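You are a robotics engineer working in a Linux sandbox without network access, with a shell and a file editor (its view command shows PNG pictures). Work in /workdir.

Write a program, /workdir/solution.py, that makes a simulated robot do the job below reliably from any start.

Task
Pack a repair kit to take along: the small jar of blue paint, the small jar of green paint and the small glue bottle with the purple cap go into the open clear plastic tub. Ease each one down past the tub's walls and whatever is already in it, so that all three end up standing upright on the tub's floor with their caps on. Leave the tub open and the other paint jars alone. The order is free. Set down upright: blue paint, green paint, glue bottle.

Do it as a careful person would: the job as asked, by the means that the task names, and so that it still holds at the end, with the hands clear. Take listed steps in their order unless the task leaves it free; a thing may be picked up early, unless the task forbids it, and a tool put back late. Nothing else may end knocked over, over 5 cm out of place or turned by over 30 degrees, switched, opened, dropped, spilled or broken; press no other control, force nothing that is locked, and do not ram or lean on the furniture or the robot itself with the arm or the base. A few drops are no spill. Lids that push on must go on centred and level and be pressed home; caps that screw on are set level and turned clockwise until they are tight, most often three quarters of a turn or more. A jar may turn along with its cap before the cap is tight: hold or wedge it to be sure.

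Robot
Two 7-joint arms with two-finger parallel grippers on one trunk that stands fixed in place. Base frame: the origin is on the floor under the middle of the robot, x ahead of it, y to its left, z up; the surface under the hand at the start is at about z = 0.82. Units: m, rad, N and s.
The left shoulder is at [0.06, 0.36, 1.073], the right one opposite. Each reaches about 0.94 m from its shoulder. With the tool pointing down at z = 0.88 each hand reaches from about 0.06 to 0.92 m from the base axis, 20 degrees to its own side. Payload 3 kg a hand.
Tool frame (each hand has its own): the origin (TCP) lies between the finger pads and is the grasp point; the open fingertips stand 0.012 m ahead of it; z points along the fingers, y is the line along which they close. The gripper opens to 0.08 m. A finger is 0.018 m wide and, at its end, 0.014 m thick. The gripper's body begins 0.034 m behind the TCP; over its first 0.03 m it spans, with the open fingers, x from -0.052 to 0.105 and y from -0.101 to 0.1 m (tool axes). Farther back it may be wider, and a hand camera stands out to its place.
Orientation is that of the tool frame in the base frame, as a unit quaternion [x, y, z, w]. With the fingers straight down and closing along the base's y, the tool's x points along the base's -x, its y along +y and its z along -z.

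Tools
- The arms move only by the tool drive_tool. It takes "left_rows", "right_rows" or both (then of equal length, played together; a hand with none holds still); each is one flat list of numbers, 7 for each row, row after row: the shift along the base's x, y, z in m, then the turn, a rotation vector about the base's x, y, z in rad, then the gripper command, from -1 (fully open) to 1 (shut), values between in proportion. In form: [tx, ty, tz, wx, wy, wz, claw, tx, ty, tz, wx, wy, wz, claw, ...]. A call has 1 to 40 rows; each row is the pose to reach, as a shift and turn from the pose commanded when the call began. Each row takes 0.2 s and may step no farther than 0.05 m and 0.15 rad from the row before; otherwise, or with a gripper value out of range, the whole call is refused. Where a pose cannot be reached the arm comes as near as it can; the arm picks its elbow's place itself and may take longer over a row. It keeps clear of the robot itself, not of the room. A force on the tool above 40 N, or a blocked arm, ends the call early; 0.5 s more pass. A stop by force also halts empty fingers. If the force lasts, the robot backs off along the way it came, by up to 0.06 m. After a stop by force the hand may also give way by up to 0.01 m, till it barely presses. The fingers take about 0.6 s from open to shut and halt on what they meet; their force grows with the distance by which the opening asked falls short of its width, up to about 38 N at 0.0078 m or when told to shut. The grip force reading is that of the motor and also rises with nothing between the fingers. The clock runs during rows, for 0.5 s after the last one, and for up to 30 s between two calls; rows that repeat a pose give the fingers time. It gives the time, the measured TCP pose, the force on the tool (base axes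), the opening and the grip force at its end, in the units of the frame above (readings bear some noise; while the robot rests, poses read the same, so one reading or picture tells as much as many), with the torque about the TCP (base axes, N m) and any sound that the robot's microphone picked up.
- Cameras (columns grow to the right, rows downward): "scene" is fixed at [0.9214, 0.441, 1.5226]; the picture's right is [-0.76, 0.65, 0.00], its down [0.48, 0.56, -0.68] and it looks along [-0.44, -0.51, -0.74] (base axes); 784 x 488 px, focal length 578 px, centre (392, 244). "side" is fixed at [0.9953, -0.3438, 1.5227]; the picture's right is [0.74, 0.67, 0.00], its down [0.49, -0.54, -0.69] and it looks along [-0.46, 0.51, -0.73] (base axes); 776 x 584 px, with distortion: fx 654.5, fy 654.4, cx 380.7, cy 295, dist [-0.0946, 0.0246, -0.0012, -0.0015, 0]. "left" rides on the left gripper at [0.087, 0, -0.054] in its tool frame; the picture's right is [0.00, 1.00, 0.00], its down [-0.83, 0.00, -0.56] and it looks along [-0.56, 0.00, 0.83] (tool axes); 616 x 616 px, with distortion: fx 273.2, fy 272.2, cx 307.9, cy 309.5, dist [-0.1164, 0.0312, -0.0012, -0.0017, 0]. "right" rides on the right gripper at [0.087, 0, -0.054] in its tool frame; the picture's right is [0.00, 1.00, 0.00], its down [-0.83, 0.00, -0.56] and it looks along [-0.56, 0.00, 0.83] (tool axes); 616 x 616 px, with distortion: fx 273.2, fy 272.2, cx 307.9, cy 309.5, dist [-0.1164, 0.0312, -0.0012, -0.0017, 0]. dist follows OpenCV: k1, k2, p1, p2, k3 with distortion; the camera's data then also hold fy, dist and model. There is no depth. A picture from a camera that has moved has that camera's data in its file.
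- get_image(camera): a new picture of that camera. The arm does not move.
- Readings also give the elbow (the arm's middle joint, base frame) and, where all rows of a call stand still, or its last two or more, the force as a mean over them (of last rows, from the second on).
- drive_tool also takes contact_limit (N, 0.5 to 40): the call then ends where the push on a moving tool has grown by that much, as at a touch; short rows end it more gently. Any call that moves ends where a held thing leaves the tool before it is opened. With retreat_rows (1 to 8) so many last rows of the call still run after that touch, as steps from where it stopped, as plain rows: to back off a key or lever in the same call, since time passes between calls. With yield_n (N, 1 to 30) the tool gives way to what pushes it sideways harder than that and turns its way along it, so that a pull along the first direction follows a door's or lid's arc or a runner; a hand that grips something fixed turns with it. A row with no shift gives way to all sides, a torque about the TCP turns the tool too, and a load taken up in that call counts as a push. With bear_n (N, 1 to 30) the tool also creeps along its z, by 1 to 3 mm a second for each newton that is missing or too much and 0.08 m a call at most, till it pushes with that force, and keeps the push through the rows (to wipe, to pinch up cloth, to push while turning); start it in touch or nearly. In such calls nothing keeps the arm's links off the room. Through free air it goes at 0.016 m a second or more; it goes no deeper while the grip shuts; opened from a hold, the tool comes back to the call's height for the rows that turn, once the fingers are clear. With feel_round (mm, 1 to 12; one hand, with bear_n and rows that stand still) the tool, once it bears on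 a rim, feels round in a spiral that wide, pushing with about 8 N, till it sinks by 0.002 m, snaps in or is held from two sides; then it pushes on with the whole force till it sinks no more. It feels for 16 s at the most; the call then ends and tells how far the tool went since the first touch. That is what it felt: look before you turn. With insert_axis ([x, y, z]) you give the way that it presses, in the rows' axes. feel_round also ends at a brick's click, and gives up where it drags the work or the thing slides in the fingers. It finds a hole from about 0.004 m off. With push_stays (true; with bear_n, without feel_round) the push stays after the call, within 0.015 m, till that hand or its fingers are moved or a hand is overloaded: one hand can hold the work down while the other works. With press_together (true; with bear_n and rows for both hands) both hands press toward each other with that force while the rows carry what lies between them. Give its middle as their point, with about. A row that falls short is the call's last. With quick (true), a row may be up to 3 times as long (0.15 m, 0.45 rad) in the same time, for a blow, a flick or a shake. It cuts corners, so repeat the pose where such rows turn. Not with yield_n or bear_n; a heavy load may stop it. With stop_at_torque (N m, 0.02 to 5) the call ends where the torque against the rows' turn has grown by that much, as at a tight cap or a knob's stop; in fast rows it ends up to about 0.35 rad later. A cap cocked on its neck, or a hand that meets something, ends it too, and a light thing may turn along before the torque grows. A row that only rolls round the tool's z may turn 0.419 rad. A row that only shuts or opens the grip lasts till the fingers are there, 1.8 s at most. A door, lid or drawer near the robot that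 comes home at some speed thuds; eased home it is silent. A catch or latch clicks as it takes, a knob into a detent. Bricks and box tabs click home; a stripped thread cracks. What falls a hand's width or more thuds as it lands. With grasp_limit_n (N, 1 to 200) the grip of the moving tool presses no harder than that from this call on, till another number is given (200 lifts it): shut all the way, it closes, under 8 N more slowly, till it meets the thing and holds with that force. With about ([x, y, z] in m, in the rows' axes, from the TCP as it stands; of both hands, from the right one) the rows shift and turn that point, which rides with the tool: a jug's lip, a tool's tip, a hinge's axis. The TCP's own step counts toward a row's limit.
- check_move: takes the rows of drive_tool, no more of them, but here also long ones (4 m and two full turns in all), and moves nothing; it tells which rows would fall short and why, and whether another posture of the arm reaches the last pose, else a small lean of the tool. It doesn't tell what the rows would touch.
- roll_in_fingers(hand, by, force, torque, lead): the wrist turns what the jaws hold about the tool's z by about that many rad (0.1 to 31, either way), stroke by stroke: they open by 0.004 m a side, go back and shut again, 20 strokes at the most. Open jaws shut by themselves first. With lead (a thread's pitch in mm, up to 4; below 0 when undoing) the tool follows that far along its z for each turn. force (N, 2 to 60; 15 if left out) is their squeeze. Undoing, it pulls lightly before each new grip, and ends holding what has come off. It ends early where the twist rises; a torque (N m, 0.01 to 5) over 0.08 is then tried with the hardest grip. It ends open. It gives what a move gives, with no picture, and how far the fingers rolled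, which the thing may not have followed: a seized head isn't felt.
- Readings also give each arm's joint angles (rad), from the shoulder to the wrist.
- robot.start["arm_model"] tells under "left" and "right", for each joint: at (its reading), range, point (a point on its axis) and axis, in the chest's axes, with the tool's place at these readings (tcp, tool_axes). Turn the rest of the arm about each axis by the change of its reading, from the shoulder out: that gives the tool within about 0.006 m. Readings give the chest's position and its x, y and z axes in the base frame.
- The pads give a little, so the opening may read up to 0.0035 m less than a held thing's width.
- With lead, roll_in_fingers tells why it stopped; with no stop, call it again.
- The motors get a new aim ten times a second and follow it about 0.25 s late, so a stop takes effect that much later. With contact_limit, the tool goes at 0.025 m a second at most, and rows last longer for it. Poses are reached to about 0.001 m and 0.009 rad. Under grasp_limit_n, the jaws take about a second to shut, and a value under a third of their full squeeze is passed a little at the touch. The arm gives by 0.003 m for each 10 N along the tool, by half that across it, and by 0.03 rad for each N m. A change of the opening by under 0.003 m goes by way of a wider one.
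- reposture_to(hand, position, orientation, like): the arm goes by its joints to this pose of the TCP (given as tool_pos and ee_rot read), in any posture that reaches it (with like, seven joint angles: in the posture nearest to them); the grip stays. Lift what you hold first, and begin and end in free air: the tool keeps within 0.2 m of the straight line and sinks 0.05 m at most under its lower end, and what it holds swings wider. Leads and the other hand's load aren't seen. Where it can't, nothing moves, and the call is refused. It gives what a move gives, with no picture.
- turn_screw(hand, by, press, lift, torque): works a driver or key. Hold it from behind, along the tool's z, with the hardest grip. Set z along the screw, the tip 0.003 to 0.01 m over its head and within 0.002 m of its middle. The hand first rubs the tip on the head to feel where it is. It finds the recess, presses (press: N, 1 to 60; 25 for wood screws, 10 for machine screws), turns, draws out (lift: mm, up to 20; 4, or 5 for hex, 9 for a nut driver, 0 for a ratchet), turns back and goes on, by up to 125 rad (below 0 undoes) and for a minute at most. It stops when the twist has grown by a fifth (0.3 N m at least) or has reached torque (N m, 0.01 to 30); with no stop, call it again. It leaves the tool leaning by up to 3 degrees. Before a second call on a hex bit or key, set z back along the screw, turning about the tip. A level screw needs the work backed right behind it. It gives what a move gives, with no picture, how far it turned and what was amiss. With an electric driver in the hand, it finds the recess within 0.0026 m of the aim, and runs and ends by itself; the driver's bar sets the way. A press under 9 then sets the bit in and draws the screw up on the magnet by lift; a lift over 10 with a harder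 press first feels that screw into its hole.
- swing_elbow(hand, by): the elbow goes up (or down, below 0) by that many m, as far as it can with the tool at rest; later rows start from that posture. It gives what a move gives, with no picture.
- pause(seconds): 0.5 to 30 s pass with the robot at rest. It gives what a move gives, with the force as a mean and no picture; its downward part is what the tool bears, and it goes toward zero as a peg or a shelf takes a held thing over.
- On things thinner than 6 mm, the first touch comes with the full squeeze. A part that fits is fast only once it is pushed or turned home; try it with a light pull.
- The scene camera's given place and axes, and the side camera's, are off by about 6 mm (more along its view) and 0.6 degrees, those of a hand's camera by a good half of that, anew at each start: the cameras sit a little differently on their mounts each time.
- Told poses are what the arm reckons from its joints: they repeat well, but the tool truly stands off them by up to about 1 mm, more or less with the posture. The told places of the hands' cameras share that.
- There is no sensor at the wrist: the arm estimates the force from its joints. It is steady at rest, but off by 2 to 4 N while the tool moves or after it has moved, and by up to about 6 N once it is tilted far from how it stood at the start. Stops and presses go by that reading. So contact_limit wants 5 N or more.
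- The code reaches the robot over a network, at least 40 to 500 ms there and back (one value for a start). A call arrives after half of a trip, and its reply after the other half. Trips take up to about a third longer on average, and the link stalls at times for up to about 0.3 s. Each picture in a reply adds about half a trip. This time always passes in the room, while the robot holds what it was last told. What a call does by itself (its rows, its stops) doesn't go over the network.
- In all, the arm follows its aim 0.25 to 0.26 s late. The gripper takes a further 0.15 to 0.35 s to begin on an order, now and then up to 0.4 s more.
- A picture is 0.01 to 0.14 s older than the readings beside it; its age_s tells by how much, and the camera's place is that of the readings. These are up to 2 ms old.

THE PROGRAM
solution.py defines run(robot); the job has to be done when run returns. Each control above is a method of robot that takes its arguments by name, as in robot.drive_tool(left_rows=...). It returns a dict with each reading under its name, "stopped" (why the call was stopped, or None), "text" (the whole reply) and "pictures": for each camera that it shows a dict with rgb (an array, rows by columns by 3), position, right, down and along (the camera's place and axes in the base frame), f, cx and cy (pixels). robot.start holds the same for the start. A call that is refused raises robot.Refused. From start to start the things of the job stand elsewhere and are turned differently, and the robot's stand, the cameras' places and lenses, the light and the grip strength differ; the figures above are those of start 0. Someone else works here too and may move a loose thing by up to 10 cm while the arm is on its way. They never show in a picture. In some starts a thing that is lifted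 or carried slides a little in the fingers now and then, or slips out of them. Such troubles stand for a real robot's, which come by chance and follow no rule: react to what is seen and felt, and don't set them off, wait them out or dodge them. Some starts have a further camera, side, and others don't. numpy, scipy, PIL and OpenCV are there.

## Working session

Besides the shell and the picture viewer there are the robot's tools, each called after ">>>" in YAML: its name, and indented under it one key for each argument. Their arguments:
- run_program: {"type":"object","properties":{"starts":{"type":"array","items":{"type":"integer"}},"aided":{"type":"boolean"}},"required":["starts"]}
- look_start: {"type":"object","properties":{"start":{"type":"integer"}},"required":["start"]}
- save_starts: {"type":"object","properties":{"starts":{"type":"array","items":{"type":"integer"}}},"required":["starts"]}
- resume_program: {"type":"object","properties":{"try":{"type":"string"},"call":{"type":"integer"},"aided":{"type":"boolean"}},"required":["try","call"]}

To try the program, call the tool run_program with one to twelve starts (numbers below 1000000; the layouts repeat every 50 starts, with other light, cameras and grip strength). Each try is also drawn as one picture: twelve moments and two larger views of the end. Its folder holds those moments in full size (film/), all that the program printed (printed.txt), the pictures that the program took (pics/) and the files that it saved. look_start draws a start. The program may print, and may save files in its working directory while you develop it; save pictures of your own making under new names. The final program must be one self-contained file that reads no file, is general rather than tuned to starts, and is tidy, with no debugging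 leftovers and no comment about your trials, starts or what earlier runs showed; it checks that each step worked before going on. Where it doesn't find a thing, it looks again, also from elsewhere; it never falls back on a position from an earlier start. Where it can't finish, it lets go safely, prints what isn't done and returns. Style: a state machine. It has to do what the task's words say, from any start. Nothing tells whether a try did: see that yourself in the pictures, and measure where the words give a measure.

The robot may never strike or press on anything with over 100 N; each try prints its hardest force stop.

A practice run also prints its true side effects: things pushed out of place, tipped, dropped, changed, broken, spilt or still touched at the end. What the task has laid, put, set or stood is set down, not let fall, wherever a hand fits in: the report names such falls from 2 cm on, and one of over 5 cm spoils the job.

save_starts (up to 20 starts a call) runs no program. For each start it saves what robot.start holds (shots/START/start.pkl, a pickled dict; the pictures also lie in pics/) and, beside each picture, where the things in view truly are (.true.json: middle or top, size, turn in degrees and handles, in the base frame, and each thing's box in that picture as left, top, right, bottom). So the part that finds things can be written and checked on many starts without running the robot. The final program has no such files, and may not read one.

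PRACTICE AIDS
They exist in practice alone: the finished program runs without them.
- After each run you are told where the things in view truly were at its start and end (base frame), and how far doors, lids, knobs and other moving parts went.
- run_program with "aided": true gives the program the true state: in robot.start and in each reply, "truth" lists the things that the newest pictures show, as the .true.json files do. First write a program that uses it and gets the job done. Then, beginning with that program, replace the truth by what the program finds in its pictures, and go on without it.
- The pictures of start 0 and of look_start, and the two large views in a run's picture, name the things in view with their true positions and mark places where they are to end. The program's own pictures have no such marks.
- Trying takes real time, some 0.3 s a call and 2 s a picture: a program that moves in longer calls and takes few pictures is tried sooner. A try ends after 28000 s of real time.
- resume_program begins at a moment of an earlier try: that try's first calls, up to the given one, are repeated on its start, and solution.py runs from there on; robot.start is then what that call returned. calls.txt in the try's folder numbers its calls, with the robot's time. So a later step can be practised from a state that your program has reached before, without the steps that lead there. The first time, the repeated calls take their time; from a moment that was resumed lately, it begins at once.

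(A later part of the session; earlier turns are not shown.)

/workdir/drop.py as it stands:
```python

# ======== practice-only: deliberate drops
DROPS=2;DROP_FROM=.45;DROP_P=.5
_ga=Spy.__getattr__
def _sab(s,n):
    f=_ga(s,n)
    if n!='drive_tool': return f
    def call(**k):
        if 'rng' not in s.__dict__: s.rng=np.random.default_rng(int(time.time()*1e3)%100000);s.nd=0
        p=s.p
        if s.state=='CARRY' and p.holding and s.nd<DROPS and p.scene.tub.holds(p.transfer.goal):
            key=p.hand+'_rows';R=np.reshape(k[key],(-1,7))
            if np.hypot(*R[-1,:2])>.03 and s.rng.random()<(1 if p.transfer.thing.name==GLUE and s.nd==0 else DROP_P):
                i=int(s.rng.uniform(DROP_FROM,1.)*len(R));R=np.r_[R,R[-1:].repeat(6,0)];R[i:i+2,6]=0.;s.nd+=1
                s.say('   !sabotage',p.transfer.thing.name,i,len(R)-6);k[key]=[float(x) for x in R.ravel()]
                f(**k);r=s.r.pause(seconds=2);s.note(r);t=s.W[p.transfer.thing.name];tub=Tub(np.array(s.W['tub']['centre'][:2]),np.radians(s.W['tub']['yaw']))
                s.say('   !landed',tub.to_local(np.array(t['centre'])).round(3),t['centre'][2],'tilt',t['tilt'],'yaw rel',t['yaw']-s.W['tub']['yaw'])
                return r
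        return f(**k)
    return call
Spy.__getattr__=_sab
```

>>> run_program:
  starts: [25,26,27,28,29,16,2,7]
  aided: true

```text
start 25: the program ran to its end; ended at 316 s after 160 calls; force stops 0; side effects: super glue tipped; super glue was dropped, not set down; picture: runs/014_start25/film.png
truly, at the start (base frame, m): slate blue paint pot middle [0.7, 0.2, 0.845], turned -90.0 degrees; carry box top [0.711, -0.039, 0.824], turned 31.0 degrees; moss green paint pot middle [0.7, -0.18, 0.845], turned -90.0 degrees; super glue bottle middle [0.66, -0.28, 0.862], turned -90.0 degrees; yellow ochre pot lid middle [0.66, 0.3, 0.868], turned -90.0 degrees; slate blue pot lid middle [0.7, 0.2, 0.868], turned -90.0 degrees; super glue cap middle [0.66, -0.28, 0.892], turned -90.0 degrees; yellow ochre paint pot middle [0.66, 0.3, 0.845], turned -90.0 degrees; moss green pot lid middle [0.7, -0.18, 0.868], turned -90.0 degrees; storage tub middle [0.711, -0.039, 0.85], turned 31.0 degrees; lid middle [0.68, -0.55, 0.833], turned -90.0 degrees; pigment dish middle [0.85, -0.29, 0.826], turned -90.0 degrees; rusty model barrier middle [0.85, 0.46, 0.829], turned -90.0 degrees; pencil middle [0.94, 0.265, 0.824], turned 2.0 degrees
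truly, at the end (base frame, m): slate blue paint pot middle [0.716, -0.036, 0.849], turned -102.0 degrees; carry box top [0.711, -0.038, 0.824], turned 30.0 degrees; moss green paint pot middle [0.747, -0.019, 0.849], turned 153.0 degrees; super glue bottle middle [0.682, -0.044, 0.859], turned 46.0 degrees; lid middle [0.68, -0.55, 0.833], turned -90.0 degrees; yellow ochre pot lid middle [0.66, 0.3, 0.868], turned -90.0 degrees; yellow ochre paint pot middle [0.66, 0.3, 0.845], turned -90.0 degrees
truly, parts that move: primer spray button slides from 0 (shut) to 3 (open) mm: -0 at the start, -0 to -0 on the way, -0 at the end
Not done: not standing in the tub: glue bottle

start 26: the program ran to its end; ended at 291 s after 143 calls; force stops 0; side effects: none; picture: runs/014_start26/film.png
truly, at the start (base frame, m): slate blue paint pot middle [0.8, 0.25, 0.845], turned -90.0 degrees; carry box top [0.781, 0.105, 0.824], turned 19.0 degrees; moss green paint pot middle [0.8, -0.13, 0.845], turned -90.0 degrees; super glue bottle middle [0.76, -0.23, 0.862], turned -90.0 degrees; super glue cap middle [0.76, -0.23, 0.892], turned -90.0 degrees; yellow ochre pot lid middle [0.76, 0.35, 0.868], turned -90.0 degrees; slate blue pot lid middle [0.8, 0.25, 0.868], turned -90.0 degrees; yellow ochre paint pot middle [0.76, 0.35, 0.845], turned -90.0 degrees; moss green pot lid middle [0.8, -0.13, 0.868], turned -90.0 degrees; storage tub middle [0.781, 0.105, 0.85], turned 19.0 degrees; lid middle [0.78, -0.5, 0.833], turned -90.0 degrees; pigment dish middle [0.95, -0.24, 0.826], turned -90.0 degrees
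truly, at the end (base frame, m): slate blue paint pot middle [0.82, 0.121, 0.849], turned -19.0 degrees; carry box top [0.78, 0.106, 0.824], turned 19.0 degrees; moss green paint pot middle [0.746, 0.088, 0.849], turned -40.0 degrees; super glue bottle middle [0.778, 0.107, 0.866], turned -70.0 degrees; yellow ochre pot lid middle [0.76, 0.35, 0.868], turned -90.0 degrees; lid middle [0.78, -0.5, 0.833], turned -90.0 degrees; yellow ochre paint pot middle [0.76, 0.35, 0.845], turned -90.0 degrees
All three stand in the tub.

start 27: the program ran to its end; ended at 257 s after 134 calls; force stops 0; side effects: pot slate blue tipped; picture: runs/014_start27/film.png
truly, at the start (base frame, m): slate blue paint pot middle [0.75, 0.25, 0.845], turned -90.0 degrees; carry box top [0.763, 0.012, 0.824], turned 22.0 degrees; moss green paint pot middle [0.75, -0.13, 0.845], turned -90.0 degrees; super glue bottle middle [0.71, -0.23, 0.862], turned -90.0 degrees; super glue cap middle [0.71, -0.23, 0.892], turned -90.0 degrees; moss green pot lid middle [0.75, -0.13, 0.868], turned -90.0 degrees; storage tub middle [0.763, 0.012, 0.85], turned 22.0 degrees; lid middle [0.73, -0.5, 0.833], turned -90.0 degrees
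truly, at the end (base frame, m): slate blue paint pot middle [0.711, 0.108, 0.837], turned 16.0 degrees; carry box top [0.764, 0.01, 0.824], turned 22.0 degrees; moss green paint pot middle [0.765, 0.007, 0.849], turned -39.0 degrees; super glue bottle middle [0.726, -0.009, 0.866], turned -71.0 degrees; yellow ochre pot lid middle [0.71, 0.35, 0.868], turned -90.0 degrees; lid middle [0.73, -0.5, 0.833], turned -90.0 degrees; yellow ochre paint pot middle [0.71, 0.35, 0.845], turned -90.0 degrees
truly, parts that move: primer spray button slides from 0 (shut) to 3 (open) mm: -0 at the start, -0 to -0 on the way, -0 at the end; height gauge head slides from 0 (shut) to 95 (open) mm: 60 at the start, 60 to 60 on the way, 60 at the end
Not done: not standing in the tub: blue paint

start 28: the program ran to its end; ended at 199 s after 96 calls; force stops 0; side effects: none; picture: runs/014_start28/film.png
truly, at the start (base frame, m): slate blue paint pot middle [0.75, 0.25, 0.845], turned -90.0 degrees; carry box top [0.697, 0.064, 0.824], turned 33.0 degrees; moss green paint pot middle [0.75, -0.13, 0.845], turned -90.0 degrees; super glue bottle middle [0.71, -0.23, 0.862], turned -90.0 degrees; slate blue pot lid middle [0.75, 0.25, 0.868], turned -90.0 degrees; yellow ochre pot lid middle [0.71, 0.35, 0.868], turned -90.0 degrees; yellow ochre paint pot middle [0.71, 0.35, 0.845], turned -90.0 degrees; storage tub middle [0.697, 0.064, 0.85], turned 33.0 degrees; super glue cap middle [0.71, -0.23, 0.892], turned -90.0 degrees; moss green pot lid middle [0.75, -0.13, 0.868], turned -90.0 degrees; lid middle [0.73, -0.5, 0.833], turned -90.0 degrees
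truly, at the end (base frame, m): slate blue paint pot middle [0.732, 0.086, 0.849], turned -50.0 degrees; carry box top [0.697, 0.064, 0.824], turned 33.0 degrees; moss green paint pot middle [0.696, 0.065, 0.849], turned -40.0 degrees; super glue bottle middle [0.66, 0.044, 0.866], turned 149.0 degrees; yellow ochre pot lid middle [0.71, 0.35, 0.868], turned -90.0 degrees; lid middle [0.73, -0.5, 0.833], turned -90.0 degrees; yellow ochre paint pot middle [0.71, 0.35, 0.845], turned -90.0 degrees
truly, parts that move: primer spray button slides from 0 (shut) to 3 (open) mm: -0 at the start, -0 to -0 on the way, -0 at the end
All three stand in the tub.

start 29: the program ran to its end; ended at 214 s after 118 calls; force stops 0; side effects: pot moss green was dropped, not set down; picture: runs/014_start29/film.png
truly, at the start (base frame, m): slate blue paint pot middle [0.8, 0.25, 0.845], turned -90.0 degrees; carry box top [0.798, -0.006, 0.824], turned 46.0 degrees; moss green paint pot middle [0.8, -0.13, 0.845], turned -90.0 degrees; super glue bottle middle [0.76, -0.23, 0.862], turned -90.0 degrees; yellow ochre pot lid middle [0.76, 0.35, 0.868], turned -90.0 degrees; slate blue pot lid middle [0.8, 0.25, 0.868], turned -90.0 degrees; super glue cap middle [0.76, -0.23, 0.892], turned -90.0 degrees; yellow ochre paint pot middle [0.76, 0.35, 0.845], turned -90.0 degrees; moss green pot lid middle [0.8, -0.13, 0.868], turned -90.0 degrees; storage tub middle [0.798, -0.006, 0.85], turned 46.0 degrees
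truly, at the end (base frame, m): slate blue paint pot middle [0.798, -0.005, 0.849], turned -110.0 degrees; carry box top [0.797, -0.007, 0.824], turned 46.0 degrees; moss green paint pot middle [0.757, -0.038, 0.849], turned -93.0 degrees; super glue bottle middle [0.824, 0.026, 0.866], turned -76.0 degrees; yellow ochre pot lid middle [0.76, 0.35, 0.868], turned -90.0 degrees; lid middle [0.78, -0.5, 0.833], turned -90.0 degrees; yellow ochre paint pot middle [0.76, 0.35, 0.845], turned -90.0 degrees
truly, parts that move: primer spray button slides from 0 (shut) to 3 (open) mm: -0 at the start, -0 to -0 on the way, -0 at the end
All three stand in the tub.

start 16: the program ran to its end; ended at 352 s after 179 calls; force stops 0; side effects: none; picture: runs/014_start16/film.png
truly, at the start (base frame, m): slate blue paint pot middle [0.7, 0.3, 0.845], turned -90.0 degrees; carry box top [0.729, 0.075, 0.824], turned -177.0 degrees; moss green paint pot middle [0.7, -0.08, 0.845], turned -90.0 degrees; super glue bottle middle [0.66, -0.18, 0.862], turned -90.0 degrees; yellow ochre pot lid middle [0.66, 0.4, 0.868], turned -90.0 degrees; super glue cap middle [0.66, -0.18, 0.892], turned -90.0 degrees; slate blue pot lid middle [0.7, 0.3, 0.868], turned -90.0 degrees; yellow ochre paint pot middle [0.66, 0.4, 0.845], turned -90.0 degrees; moss green pot lid middle [0.7, -0.08, 0.868], turned -90.0 degrees; pigment dish middle [0.85, -0.19, 0.826], turned -90.0 degrees; storage tub middle [0.729, 0.075, 0.85], turned -177.0 degrees; lid middle [0.68, -0.45, 0.833], turned -90.0 degrees; primer spray button middle [0.88, -0.485, 0.972], slid to -0.0 (shut 0.0, open 0.003)
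truly, at the end (base frame, m): slate blue paint pot middle [0.729, 0.077, 0.849], turned -30.0 degrees; carry box top [0.729, 0.075, 0.824], turned -177.0 degrees; moss green paint pot middle [0.686, 0.074, 0.849], turned -161.0 degrees; super glue bottle middle [0.768, 0.077, 0.866], turned -70.0 degrees; yellow ochre pot lid middle [0.66, 0.4, 0.868], turned -90.0 degrees; yellow ochre paint pot middle [0.66, 0.4, 0.845], turned -90.0 degrees; lid middle [0.68, -0.45, 0.833], turned -90.0 degrees; primer spray button middle [0.88, -0.485, 0.972], slid to -0.0 (shut 0.0, open 0.003)
truly, parts that move: primer spray button slides from 0 (shut) to 3 (open) mm: -0 at the start, -0 to -0 on the way, -0 at the end; height gauge head slides from 0 (shut) to 95 (open) mm: 60 at the start, 60 to 60 on the way, 60 at the end
All three stand in the tub.

start 2: the program ran to its end; ended at 223 s after 138 calls; force stops 0; side effects: pot moss green tipped; pot slate blue tipped; pot slate blue was dropped, not set down; pot moss green was dropped, not set down; picture: runs/014_start2/film.png
truly, at the start (base frame, m): slate blue paint pot middle [0.7, 0.25, 0.845], turned -90.0 degrees; carry box top [0.7, 0.11, 0.824], turned 63.0 degrees; moss green paint pot middle [0.7, -0.13, 0.845], turned -90.0 degrees; super glue bottle middle [0.66, -0.23, 0.862], turned -90.0 degrees; super glue cap middle [0.66, -0.23, 0.892], turned -90.0 degrees; slate blue pot lid middle [0.7, 0.25, 0.868], turned -90.0 degrees; yellow ochre pot lid middle [0.66, 0.35, 0.868], turned -90.0 degrees; yellow ochre paint pot middle [0.66, 0.35, 0.845], turned -90.0 degrees; storage tub middle [0.7, 0.11, 0.85], turned 63.0 degrees; moss green pot lid middle [0.7, -0.13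, 0.868], turned -90.0 degrees; lid middle [0.68, -0.5, 0.833], turned -90.0 degrees; pigment dish middle [0.85, -0.24, 0.826], turned -90.0 degrees; primer spray button middle [0.88, -0.535, 0.972], slid to -0.0 (shut 0.0, open 0.003); scouring sponge middle [0.88, -0.43, 0.836]; pencil middle [0.94, 0.315, 0.824], turned 2.0 degrees; glued barrier rail middle [0.94, 0.109, 0.836], turned -106.0 degrees
truly, at the end (base frame, m): slate blue paint pot middle [0.704, 0.08, 0.841], turned 153.0 degrees; carry box top [0.699, 0.11, 0.824], turned 63.0 degrees; moss green paint pot middle [0.673, 0.097, 0.841], turned 154.0 degrees; super glue bottle middle [0.718, 0.149, 0.866], turned -60.0 degrees; yellow ochre pot lid middle [0.66, 0.35, 0.868], turned -90.0 degrees; lid middle [0.68, -0.5, 0.833], turned -90.0 degrees; yellow ochre paint pot middle [0.66, 0.35, 0.845], turned -90.0 degrees; primer spray button middle [0.88, -0.535, 0.972], slid to -0.0 (shut 0.0, open 0.003)
truly, parts that move: primer spray button slides from 0 (shut) to 3 (open) mm: -0 at the start, -0 to -0 on the way, -0 at the end; height gauge head slides from 0 (shut) to 95 (open) mm: 60 at the start, 60 to 60 on the way, 60 at the end
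Not done: not standing in the tub: blue paint, green paint

start 7: the program ran to its end; ended at 275 s after 143 calls; force stops 0; side effects: pot slate blue was dropped, not set down; picture: runs/014_start7/film.png
truly, at the start (base frame, m): slate blue paint pot middle [0.8, 0.25, 0.845], turned -90.0 degrees; carry box top [0.714, 0.028, 0.824], turned 25.0 degrees; moss green paint pot middle [0.8, -0.13, 0.845], turned -90.0 degrees; super glue bottle middle [0.76, -0.23, 0.862], turned -90.0 degrees; yellow ochre pot lid middle [0.76, 0.35, 0.868], turned -90.0 degrees; slate blue pot lid middle [0.8, 0.25, 0.868], turned -90.0 degrees; yellow ochre paint pot middle [0.76, 0.35, 0.845], turned -90.0 degrees; super glue cap middle [0.76, -0.23, 0.892], turned -90.0 degrees; storage tub middle [0.714, 0.028, 0.85], turned 25.0 degrees
truly, at the end (base frame, m): slate blue paint pot middle [0.753, 0.052, 0.849], turned -61.0 degrees; carry box top [0.715, 0.028, 0.824], turned 25.0 degrees; moss green paint pot middle [0.716, 0.031, 0.849], turned -50.0 degrees; super glue bottle middle [0.676, 0.011, 0.866], turned -61.0 degrees; yellow ochre pot lid middle [0.76, 0.35, 0.868], turned -90.0 degrees; lid middle [0.78, -0.5, 0.833], turned -90.0 degrees; yellow ochre paint pot middle [0.76, 0.35, 0.845], turned -90.0 degrees
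truly, parts that move: primer spray button slides from 0 (shut) to 3 (open) mm: -0 at the start, -0 to -0 on the way, -0 at the end
All three stand in the tub.
```

```bash
cd /workdir && wc -l src/*.py harness.py drop.py && cat mk.sh odd.sh
```

```text
  117 src/a_head.py
  194 src/b_camera.py
  283 src/c_sight.py
  352 src/d_plan.py
  100 src/e_body.py
  346 src/f_job.py
   52 harness.py
   21 drop.py
 1465 total
#!/bin/sh
cd /workdir; cat src/[a-f]_*.py $@ > solution.py; python3 -c "import solution"
#!/bin/sh
# unusual lines of a run's logs
for d in runs/$1_start*; do echo "== $d"; grep -vE 'force on the tool changed|CALIBRATE > INSPECT|INSPECT > PLAN|PLAN > APPROACH|APPROACH > GRASP|GRASP > CARRY|CARRY > AIM|AIM > LOWER|LOWER > RELEASE|RELEASE > INSPECT|FINISH|END' $d/log.txt | cut -c1-${2:-170}; done
```

```bash
cd /workdir && cat src/a_head.py src/b_camera.py
```

```text
"""Pack the blue paint, the green paint and the glue bottle upright into the clear tub.

The hand cameras are calibrated on the bench's grain, and the things and the tub are found by fitting their outlines.
A state machine then moves one thing at a time, and looks or feels after each step whether it worked.
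"""
import copy
import itertools
from dataclasses import dataclass, replace
from enum import Enum, auto
from functools import cached_property

import cv2
import numpy as np
from scipy.optimize import least_squares
from scipy.spatial.transform import Rotation

UP = np.array([0.0, 0.0, 1.0])
HANDS = ("left", "right")
SIDE = {"left": 1.0, "right": -1.0}

BENCH_Z = 0.82
BENCH_AREA = ((0.50, 1.04), (-0.55, 0.60))      # the part of the bench that is searched

RIM_Z = BENCH_Z + 0.061
FLOOR_Z = BENCH_Z + 0.004
RIM_OUTER = (0.0805, 0.0447, 0.024)             # half length, half width, corner radius
RIM_INNER = (0.075, 0.0392, 0.018)
FLAT_FLOOR = (0.067, 0.031, 0.012)
WALL_TAPER = 0.07


@dataclass(frozen=True)
class Shape:
    """A round thing with a cap; heights count from its foot."""
    radius: float
    shoulder: float
    cap_radius: float
    cap_middle: float
    height: float
    grip_at: float
    parts: tuple        # the cap and the body's coloured band as they show: from, to, radius
    tones: tuple        # how these two look


JAR = Shape(radius=0.017, shoulder=0.039, cap_radius=0.016, cap_middle=0.0475, height=0.053, grip_at=0.048,
            parts=((0.042, 0.0525, 0.0156), (0.002, 0.035, 0.016)), tones=("black", "not wood"))
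BOTTLE = Shape(radius=0.0135, shoulder=0.053, cap_radius=0.010, cap_middle=0.072, height=0.088, grip_at=0.066,
               parts=((0.056, 0.0877, 0.0098), (0.007, 0.045, 0.0135)), tones=("purple", "purple"))
BLUE, GREEN, GLUE, OTHER = "blue paint", "green paint", "glue bottle", "other paint"
KIT = (BLUE, GREEN, GLUE)
SHAPES = {BLUE: JAR, GREEN: JAR, GLUE: BOTTLE, OTHER: JAR}


@dataclass(frozen=True, eq=False)
class Thing:
    name: str
    foot: np.ndarray
    axis: np.ndarray

    @property
    def shape(self):
        return SHAPES[self.name]

    @property
    def tilt(self):
        return float(np.arccos(np.clip(self.axis[2], -1, 1)))

    @property
    def heading(self):
        return float(np.arctan2(self.axis[1], self.axis[0]))

    @property
    def upright(self):
        return self.tilt < 0.15

    @property
    def middle(self):
        return self.at(self.shape.height / 2)

    def at(self, height):
        return self.foot + height * self.axis


@dataclass(frozen=True, eq=False)
class Tub:
    centre: np.ndarray
    yaw: float

    def to_local(self, points):
        c, s = np.cos(self.yaw), np.sin(self.yaw)
        return (np.asarray(points)[..., :2] - self.centre) @ np.array([[c, -s], [s, c]])

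    def to_base(self, local, z):
        c, s = np.cos(self.yaw), np.sin(self.yaw)
        flat = self.centre + np.asarray(local, float) @ np.array([[c, s], [-s, c]])
        return np.concatenate([flat, np.full_like(flat[..., :1], z)], axis=-1)

    def outside(self, points, outline):
        """Signed level distance from one of the tub's rounded outlines."""
        over = np.abs(self.to_local(points)) - (np.array(outline[:2]) - outline[2])
        return corner_distance(over[..., 0], over[..., 1]) - outline[2]

    def holds(self, thing):
        return self.outside(thing.middle, RIM_INNER) < 0

    def offset_from(self, other):
        turn = abs(np.sin(self.yaw - other.yaw))
        return np.linalg.norm(self.centre - other.centre) + 0.05 * turn


def corner_distance(a, b):
    """Signed distance from the region where both a and b are negative."""
    return np.hypot(np.maximum(a, 0), np.maximum(b, 0)) + np.minimum(np.maximum(a, b), 0)


def direction(tilt, heading):
    return np.stack([np.sin(tilt) * np.cos(heading), np.sin(tilt) * np.sin(heading), np.cos(tilt)], axis=-1)


# ---------------------------------------------------------------- cameras

class View:
    """One picture with its camera model; `mount` corrects the told camera pose in the camera's own axes."""

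    def __init__(self, picture, mount=None, blind=None):
        self.picture = picture
        self.rgb = np.ascontiguousarray(picture["rgb"]).astype(np.float32)
        self.focal = np.array([picture["f"], picture.get("fy", picture["f"])])
        self.centre = np.array([picture["cx"], picture["cy"]])
        self.dist = np.array(picture.get("dist", np.zeros(5)), float)
        self.free = np.ones(self.rgb.shape[:2], np.float32) if blind is None else 1.0 - blind.astype(np.float32)
        self.set_mount(np.zeros(6) if mount is None else mount)

    def set_mount(self, mount):
        told = np.stack([self.picture[k] for k in ("right", "down", "along")], axis=1)
        self.origin = np.asarray(self.picture["position"]) + told @ mount[:3]
        self.axes = told @ Rotation.from_rotvec(mount[3:]).as_matrix()

    def project(self, points):
        """Pixels of points in the base frame; those far outside the field of view land off the picture."""
        local = (np.asarray(points) - self.origin) @ self.axes
        depth = np.maximum(local[..., 2], 1e-4)
        x, y = local[..., 0] / depth, local[..., 1] / depth
        k1, k2, p1, p2, k3 = self.dist
        r2 = np.minimum(x * x + y * y, 4.0)
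        gain = 1 + r2 * (k1 + r2 * (k2 + r2 * k3))
        x, y = np.clip(x, -4, 4), np.clip(y, -4, 4)
        bent = np.stack([x * gain + 2 * p1 * x * y + p2 * (r2 + 2 * x * x),
                         y * gain + p1 * (r2 + 2 * y * y) + 2 * p2 * x * y], axis=-1)
        return np.where(local[..., 2:] > 1e-3, self.centre + self.focal * bent, -1e3)

    def rays(self, pixels):
        matrix = np.array([[self.focal[0], 0, self.centre[0]], [0, self.focal[1], self.centre[1]], [0, 0, 1]])
        flat = cv2.undistortPointsIter(np.asarray(pixels, float).reshape(-1, 1, 2), matrix, self.dist, None, None,
                                       (cv2.TERM_CRITERIA_COUNT, 20, 0))[:, 0]
        return np.c_[flat, np.ones(len(flat))] @ self.axes.T

    def on_level(self, pixels, z):
        """Where the rays through these pixels meet the level plane at height z."""
        rays = self.rays(pixels)
        return self.origin + rays * ((z - self.origin[2]) / np.minimum(rays[:, 2:], -1e-3))

    def read(self, image, pixels):
        """Values of `image` at the pixels (an array of rows by columns by 2), and how much each is in view."""
        pixels = pixels.astype(np.float32)
        values = cv2.remap(image, pixels, None, cv2.INTER_LINEAR, borderMode=cv2.BORDER_REPLICATE)
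        return values, cv2.remap(self.free, pixels, None, cv2.INTER_LINEAR, borderValue=0)

    def sample(self, image, points):
        return self.read(image, self.project(points))

    def faces(self, point):
        """Whether the point is seen from above, well inside the picture and clear of the hand."""
        sight = self.origin - point
        around = point + 0.03 * direction(np.full((1, 8), np.pi / 2), np.arange(8)[None] * np.pi / 4)
        return sight[2] > 0.6 * np.linalg.norm(sight) and self.sample(self.free, around)[1].min() > 0.99

    def without(self, things, slack=0.0):
        """This view with what the things cover left out; `slack` lengthens them past their feet."""
        view = copy.copy(self)
        view.tones, view.free = self.tones, self.free.copy()
        for thing in things:
            outline = silhouettes(self.origin, thing.foot[None], thing.axis[None], -slack, thing.shape.height + 0.002,
                                  thing.shape.radius + 0.002)
            pixels = self.project(outline[0])
            if pixels.min() > -500:
                cv2.fillPoly(view.free, [np.int32(pixels)], 0.0)
        return view

    @cached_property
    def wood(self):
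        """The bench's chroma and brightness in this picture: the middle of the warm colours on the bench."""
        values, seen = self.sample(self.rgb, level_grid(*BENCH_AREA, BENCH_Z, 0.004))
        values = values[seen > 0.99]
        tint = chroma(values)
        warm = (tint[:, 0] - tint[:, 1] > 0.3) & (values[:, 1] > 50)
        if warm.sum() < 50:
            return np.array([0.2, -0.35]), 150.0
        return np.median(tint[warm], axis=0), float(np.median(values[warm, 1]))

    @cached_property
    def tones(self):
        """For each look that tells things apart: how much each pixel has it."""
        tint, light = self.wood
        rgb = blur(self.rgb, 0.7)
        high, low, hue = rgb.max(axis=-1), rgb.min(axis=-1), chroma(rgb)
        purple = ramp(hue.min(axis=-1), 0.05, 0.45)
        return {"black": np.clip(0.47 - np.log((2.5 * high - 1.5 * low + 1) / light), 0, 1.67) / 0.75 * (1 - purple),
                "purple": purple,
                "not wood": ramp(np.linalg.norm(hue - np.float32(tint), axis=-1), 0.15, 0.45),
                "pale": np.log(low + 15)}


def level_grid(x_range, y_range, z, step):
    x, y = np.meshgrid(np.arange(*x_range, step), np.arange(*y_range, step), indexing="ij")
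    return np.stack([x, y, np.full_like(x, z)], axis=-1)


def blur(image, sigma):
    return cv2.GaussianBlur(image, (0, 0), sigma)


def ramp(values, zero_at, one_at):
    return np.clip((values - zero_at) / (one_at - zero_at), 0, 1)


def chroma(rgb):
    """Red over green and blue over green, as logarithms."""
    log = np.log(rgb + 6.0)
    return np.stack([log[..., 0] - log[..., 1], log[..., 2] - log[..., 1]], axis=-1)


def hand_mask(shape, gap):
    """The part of a hand camera's picture that the gripper's own body and fingers may cover."""
    mask = np.zeros(shape[:2], np.uint8)
    mask[490:] = 1
    inner = 2600 * gap / 2 - 22
    for side in (-1, 1):
        outline = np.array([[inner, 365], [inner + 100, 365], [inner + 240, 495], [inner + 20, 495], [inner, 470]])
        cv2.fillPoly(mask, [np.int32(outline * [side, 1] + [shape[1] / 2, 0])], 1)
    return mask


def bench_texture(view, grid):
    """The wood grain on the grid, and where bare wood is seen."""
    tint, light = view.wood
    values, seen = view.sample(view.rgb, grid)
    smooth = blur(values, 1.5)
    bare = (np.linalg.norm(chroma(smooth) - tint, axis=-1) < 0.11) & (smooth[..., 1] > 0.55 * light) & (seen > 0.99)
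    bare &= np.linalg.norm(grid - view.origin, axis=-1) < 1.9 * (view.origin[2] - BENCH_Z)
    grey = np.log(values.sum(axis=-1) + 10)
    return np.clip(blur(grey, 1.0) - blur(grey, 5.0), -0.06, 0.06), bare


def match_patches(first, second, reach, half=20):
    """Patches of bare wood found in both textures: cell in the first, cell in the second, 2x2 weight."""
    (grain_a, bare_a), (grain_b, bare_b) = first, second
    usable = cv2.erode((bare_a & bare_b).astype(np.uint8), np.ones((2 * half + 7,) * 2, np.uint8), borderValue=0)
    edge = half + reach
    for i in range(edge, usable.shape[0] - edge - 1, 14):
        for j in range(edge, usable.shape[1] - edge - 1, 14):
            if not usable[i, j]:
                continue
            score = cv2.matchTemplate(grain_b[i - edge:i + edge + 1, j - edge:j + edge + 1],
                                      grain_a[i - half:i + half + 1, j - half:j + half + 1], cv2.TM_CCOEFF_NORMED)
            a, b = np.unravel_index(score.argmax(), score.shape)
            if score[a, b] < 0.6 or min(a, b) == 0 or max(a, b) == 2 * reach:
                continue
            s = score[a - 1:a + 2, b - 1:b + 2].astype(float)
            mixed = (s[2, 2] + s[0, 0] - s[2, 0] - s[0, 2]) / 4
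            curve = -np.array([[s[2, 1] + s[0, 1] - 2 * s[1, 1], mixed], [mixed, s[1, 2] + s[1, 0] - 2 * s[1, 1]]])
            size, turn = np.linalg.eigh(curve)
            if size[0] < 1e-4:
                continue
            shift = np.array([a, b]) - reach + np.linalg.solve(curve, [s[2, 1] - s[0, 1], s[1, 2] - s[1, 0]]) / 2
            weight = np.where(size > 0.015, np.sqrt(np.minimum(size, 0.15) / 0.15), 0.0)
            yield np.array([i, j], float), np.array([i, j]) + shift, weight[:, None] * turn.T


def calibrate_mount(views):
    """The mount correction under which the bench's grain lies at the same place in all views of one hand."""
    step = 0.001
    middle = np.mean([view.origin for view in views], axis=0)
    grid = level_grid((0.45, 1.0), (middle[1] - 0.35, middle[1] + 0.35), BENCH_Z, step)
    spread = np.array([0.003] * 3 + [0.006] * 3)
    mount, count, error = np.zeros(6), 0, np.inf
    for reach in (14, 6, 4):
        textures = [bench_texture(view, grid) for view in views]
        links = []
        for a, b in itertools.combinations(range(len(views)), 2):
            found = list(match_patches(textures[a], textures[b], reach))
            if found:
                cells_a, cells_b, weights = map(np.array, zip(*found))
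                pixels = [views[k].project(grid[0, 0] + step * np.c_[cells, np.zeros(len(cells))])
                          for k, cells in ((a, cells_a), (b, cells_b))]
                links.append((a, b, *pixels, weights))
        if not links:
            break

        def misfit(scaled):
            for view in views:
                view.set_mount(scaled * spread)
            gaps = [np.einsum("nij,nj->ni", w, (views[a].on_level(pa, BENCH_Z) - views[b].on_level(pb, BENCH_Z))[:, :2])
                    for a, b, pa, pb, w in links]
            return np.r_[np.concatenate(gaps).ravel() / (reach * 1e-4), scaled]

        fit = least_squares(misfit, mount / spread, loss="soft_l1")
        mount = fit.x * spread
        gaps = np.abs(misfit(fit.x)[:-6]) * reach * 1e-4
        count, error = len(gaps) // 2, float(np.median(gaps[gaps > 0]))
    return mount, count, error
```

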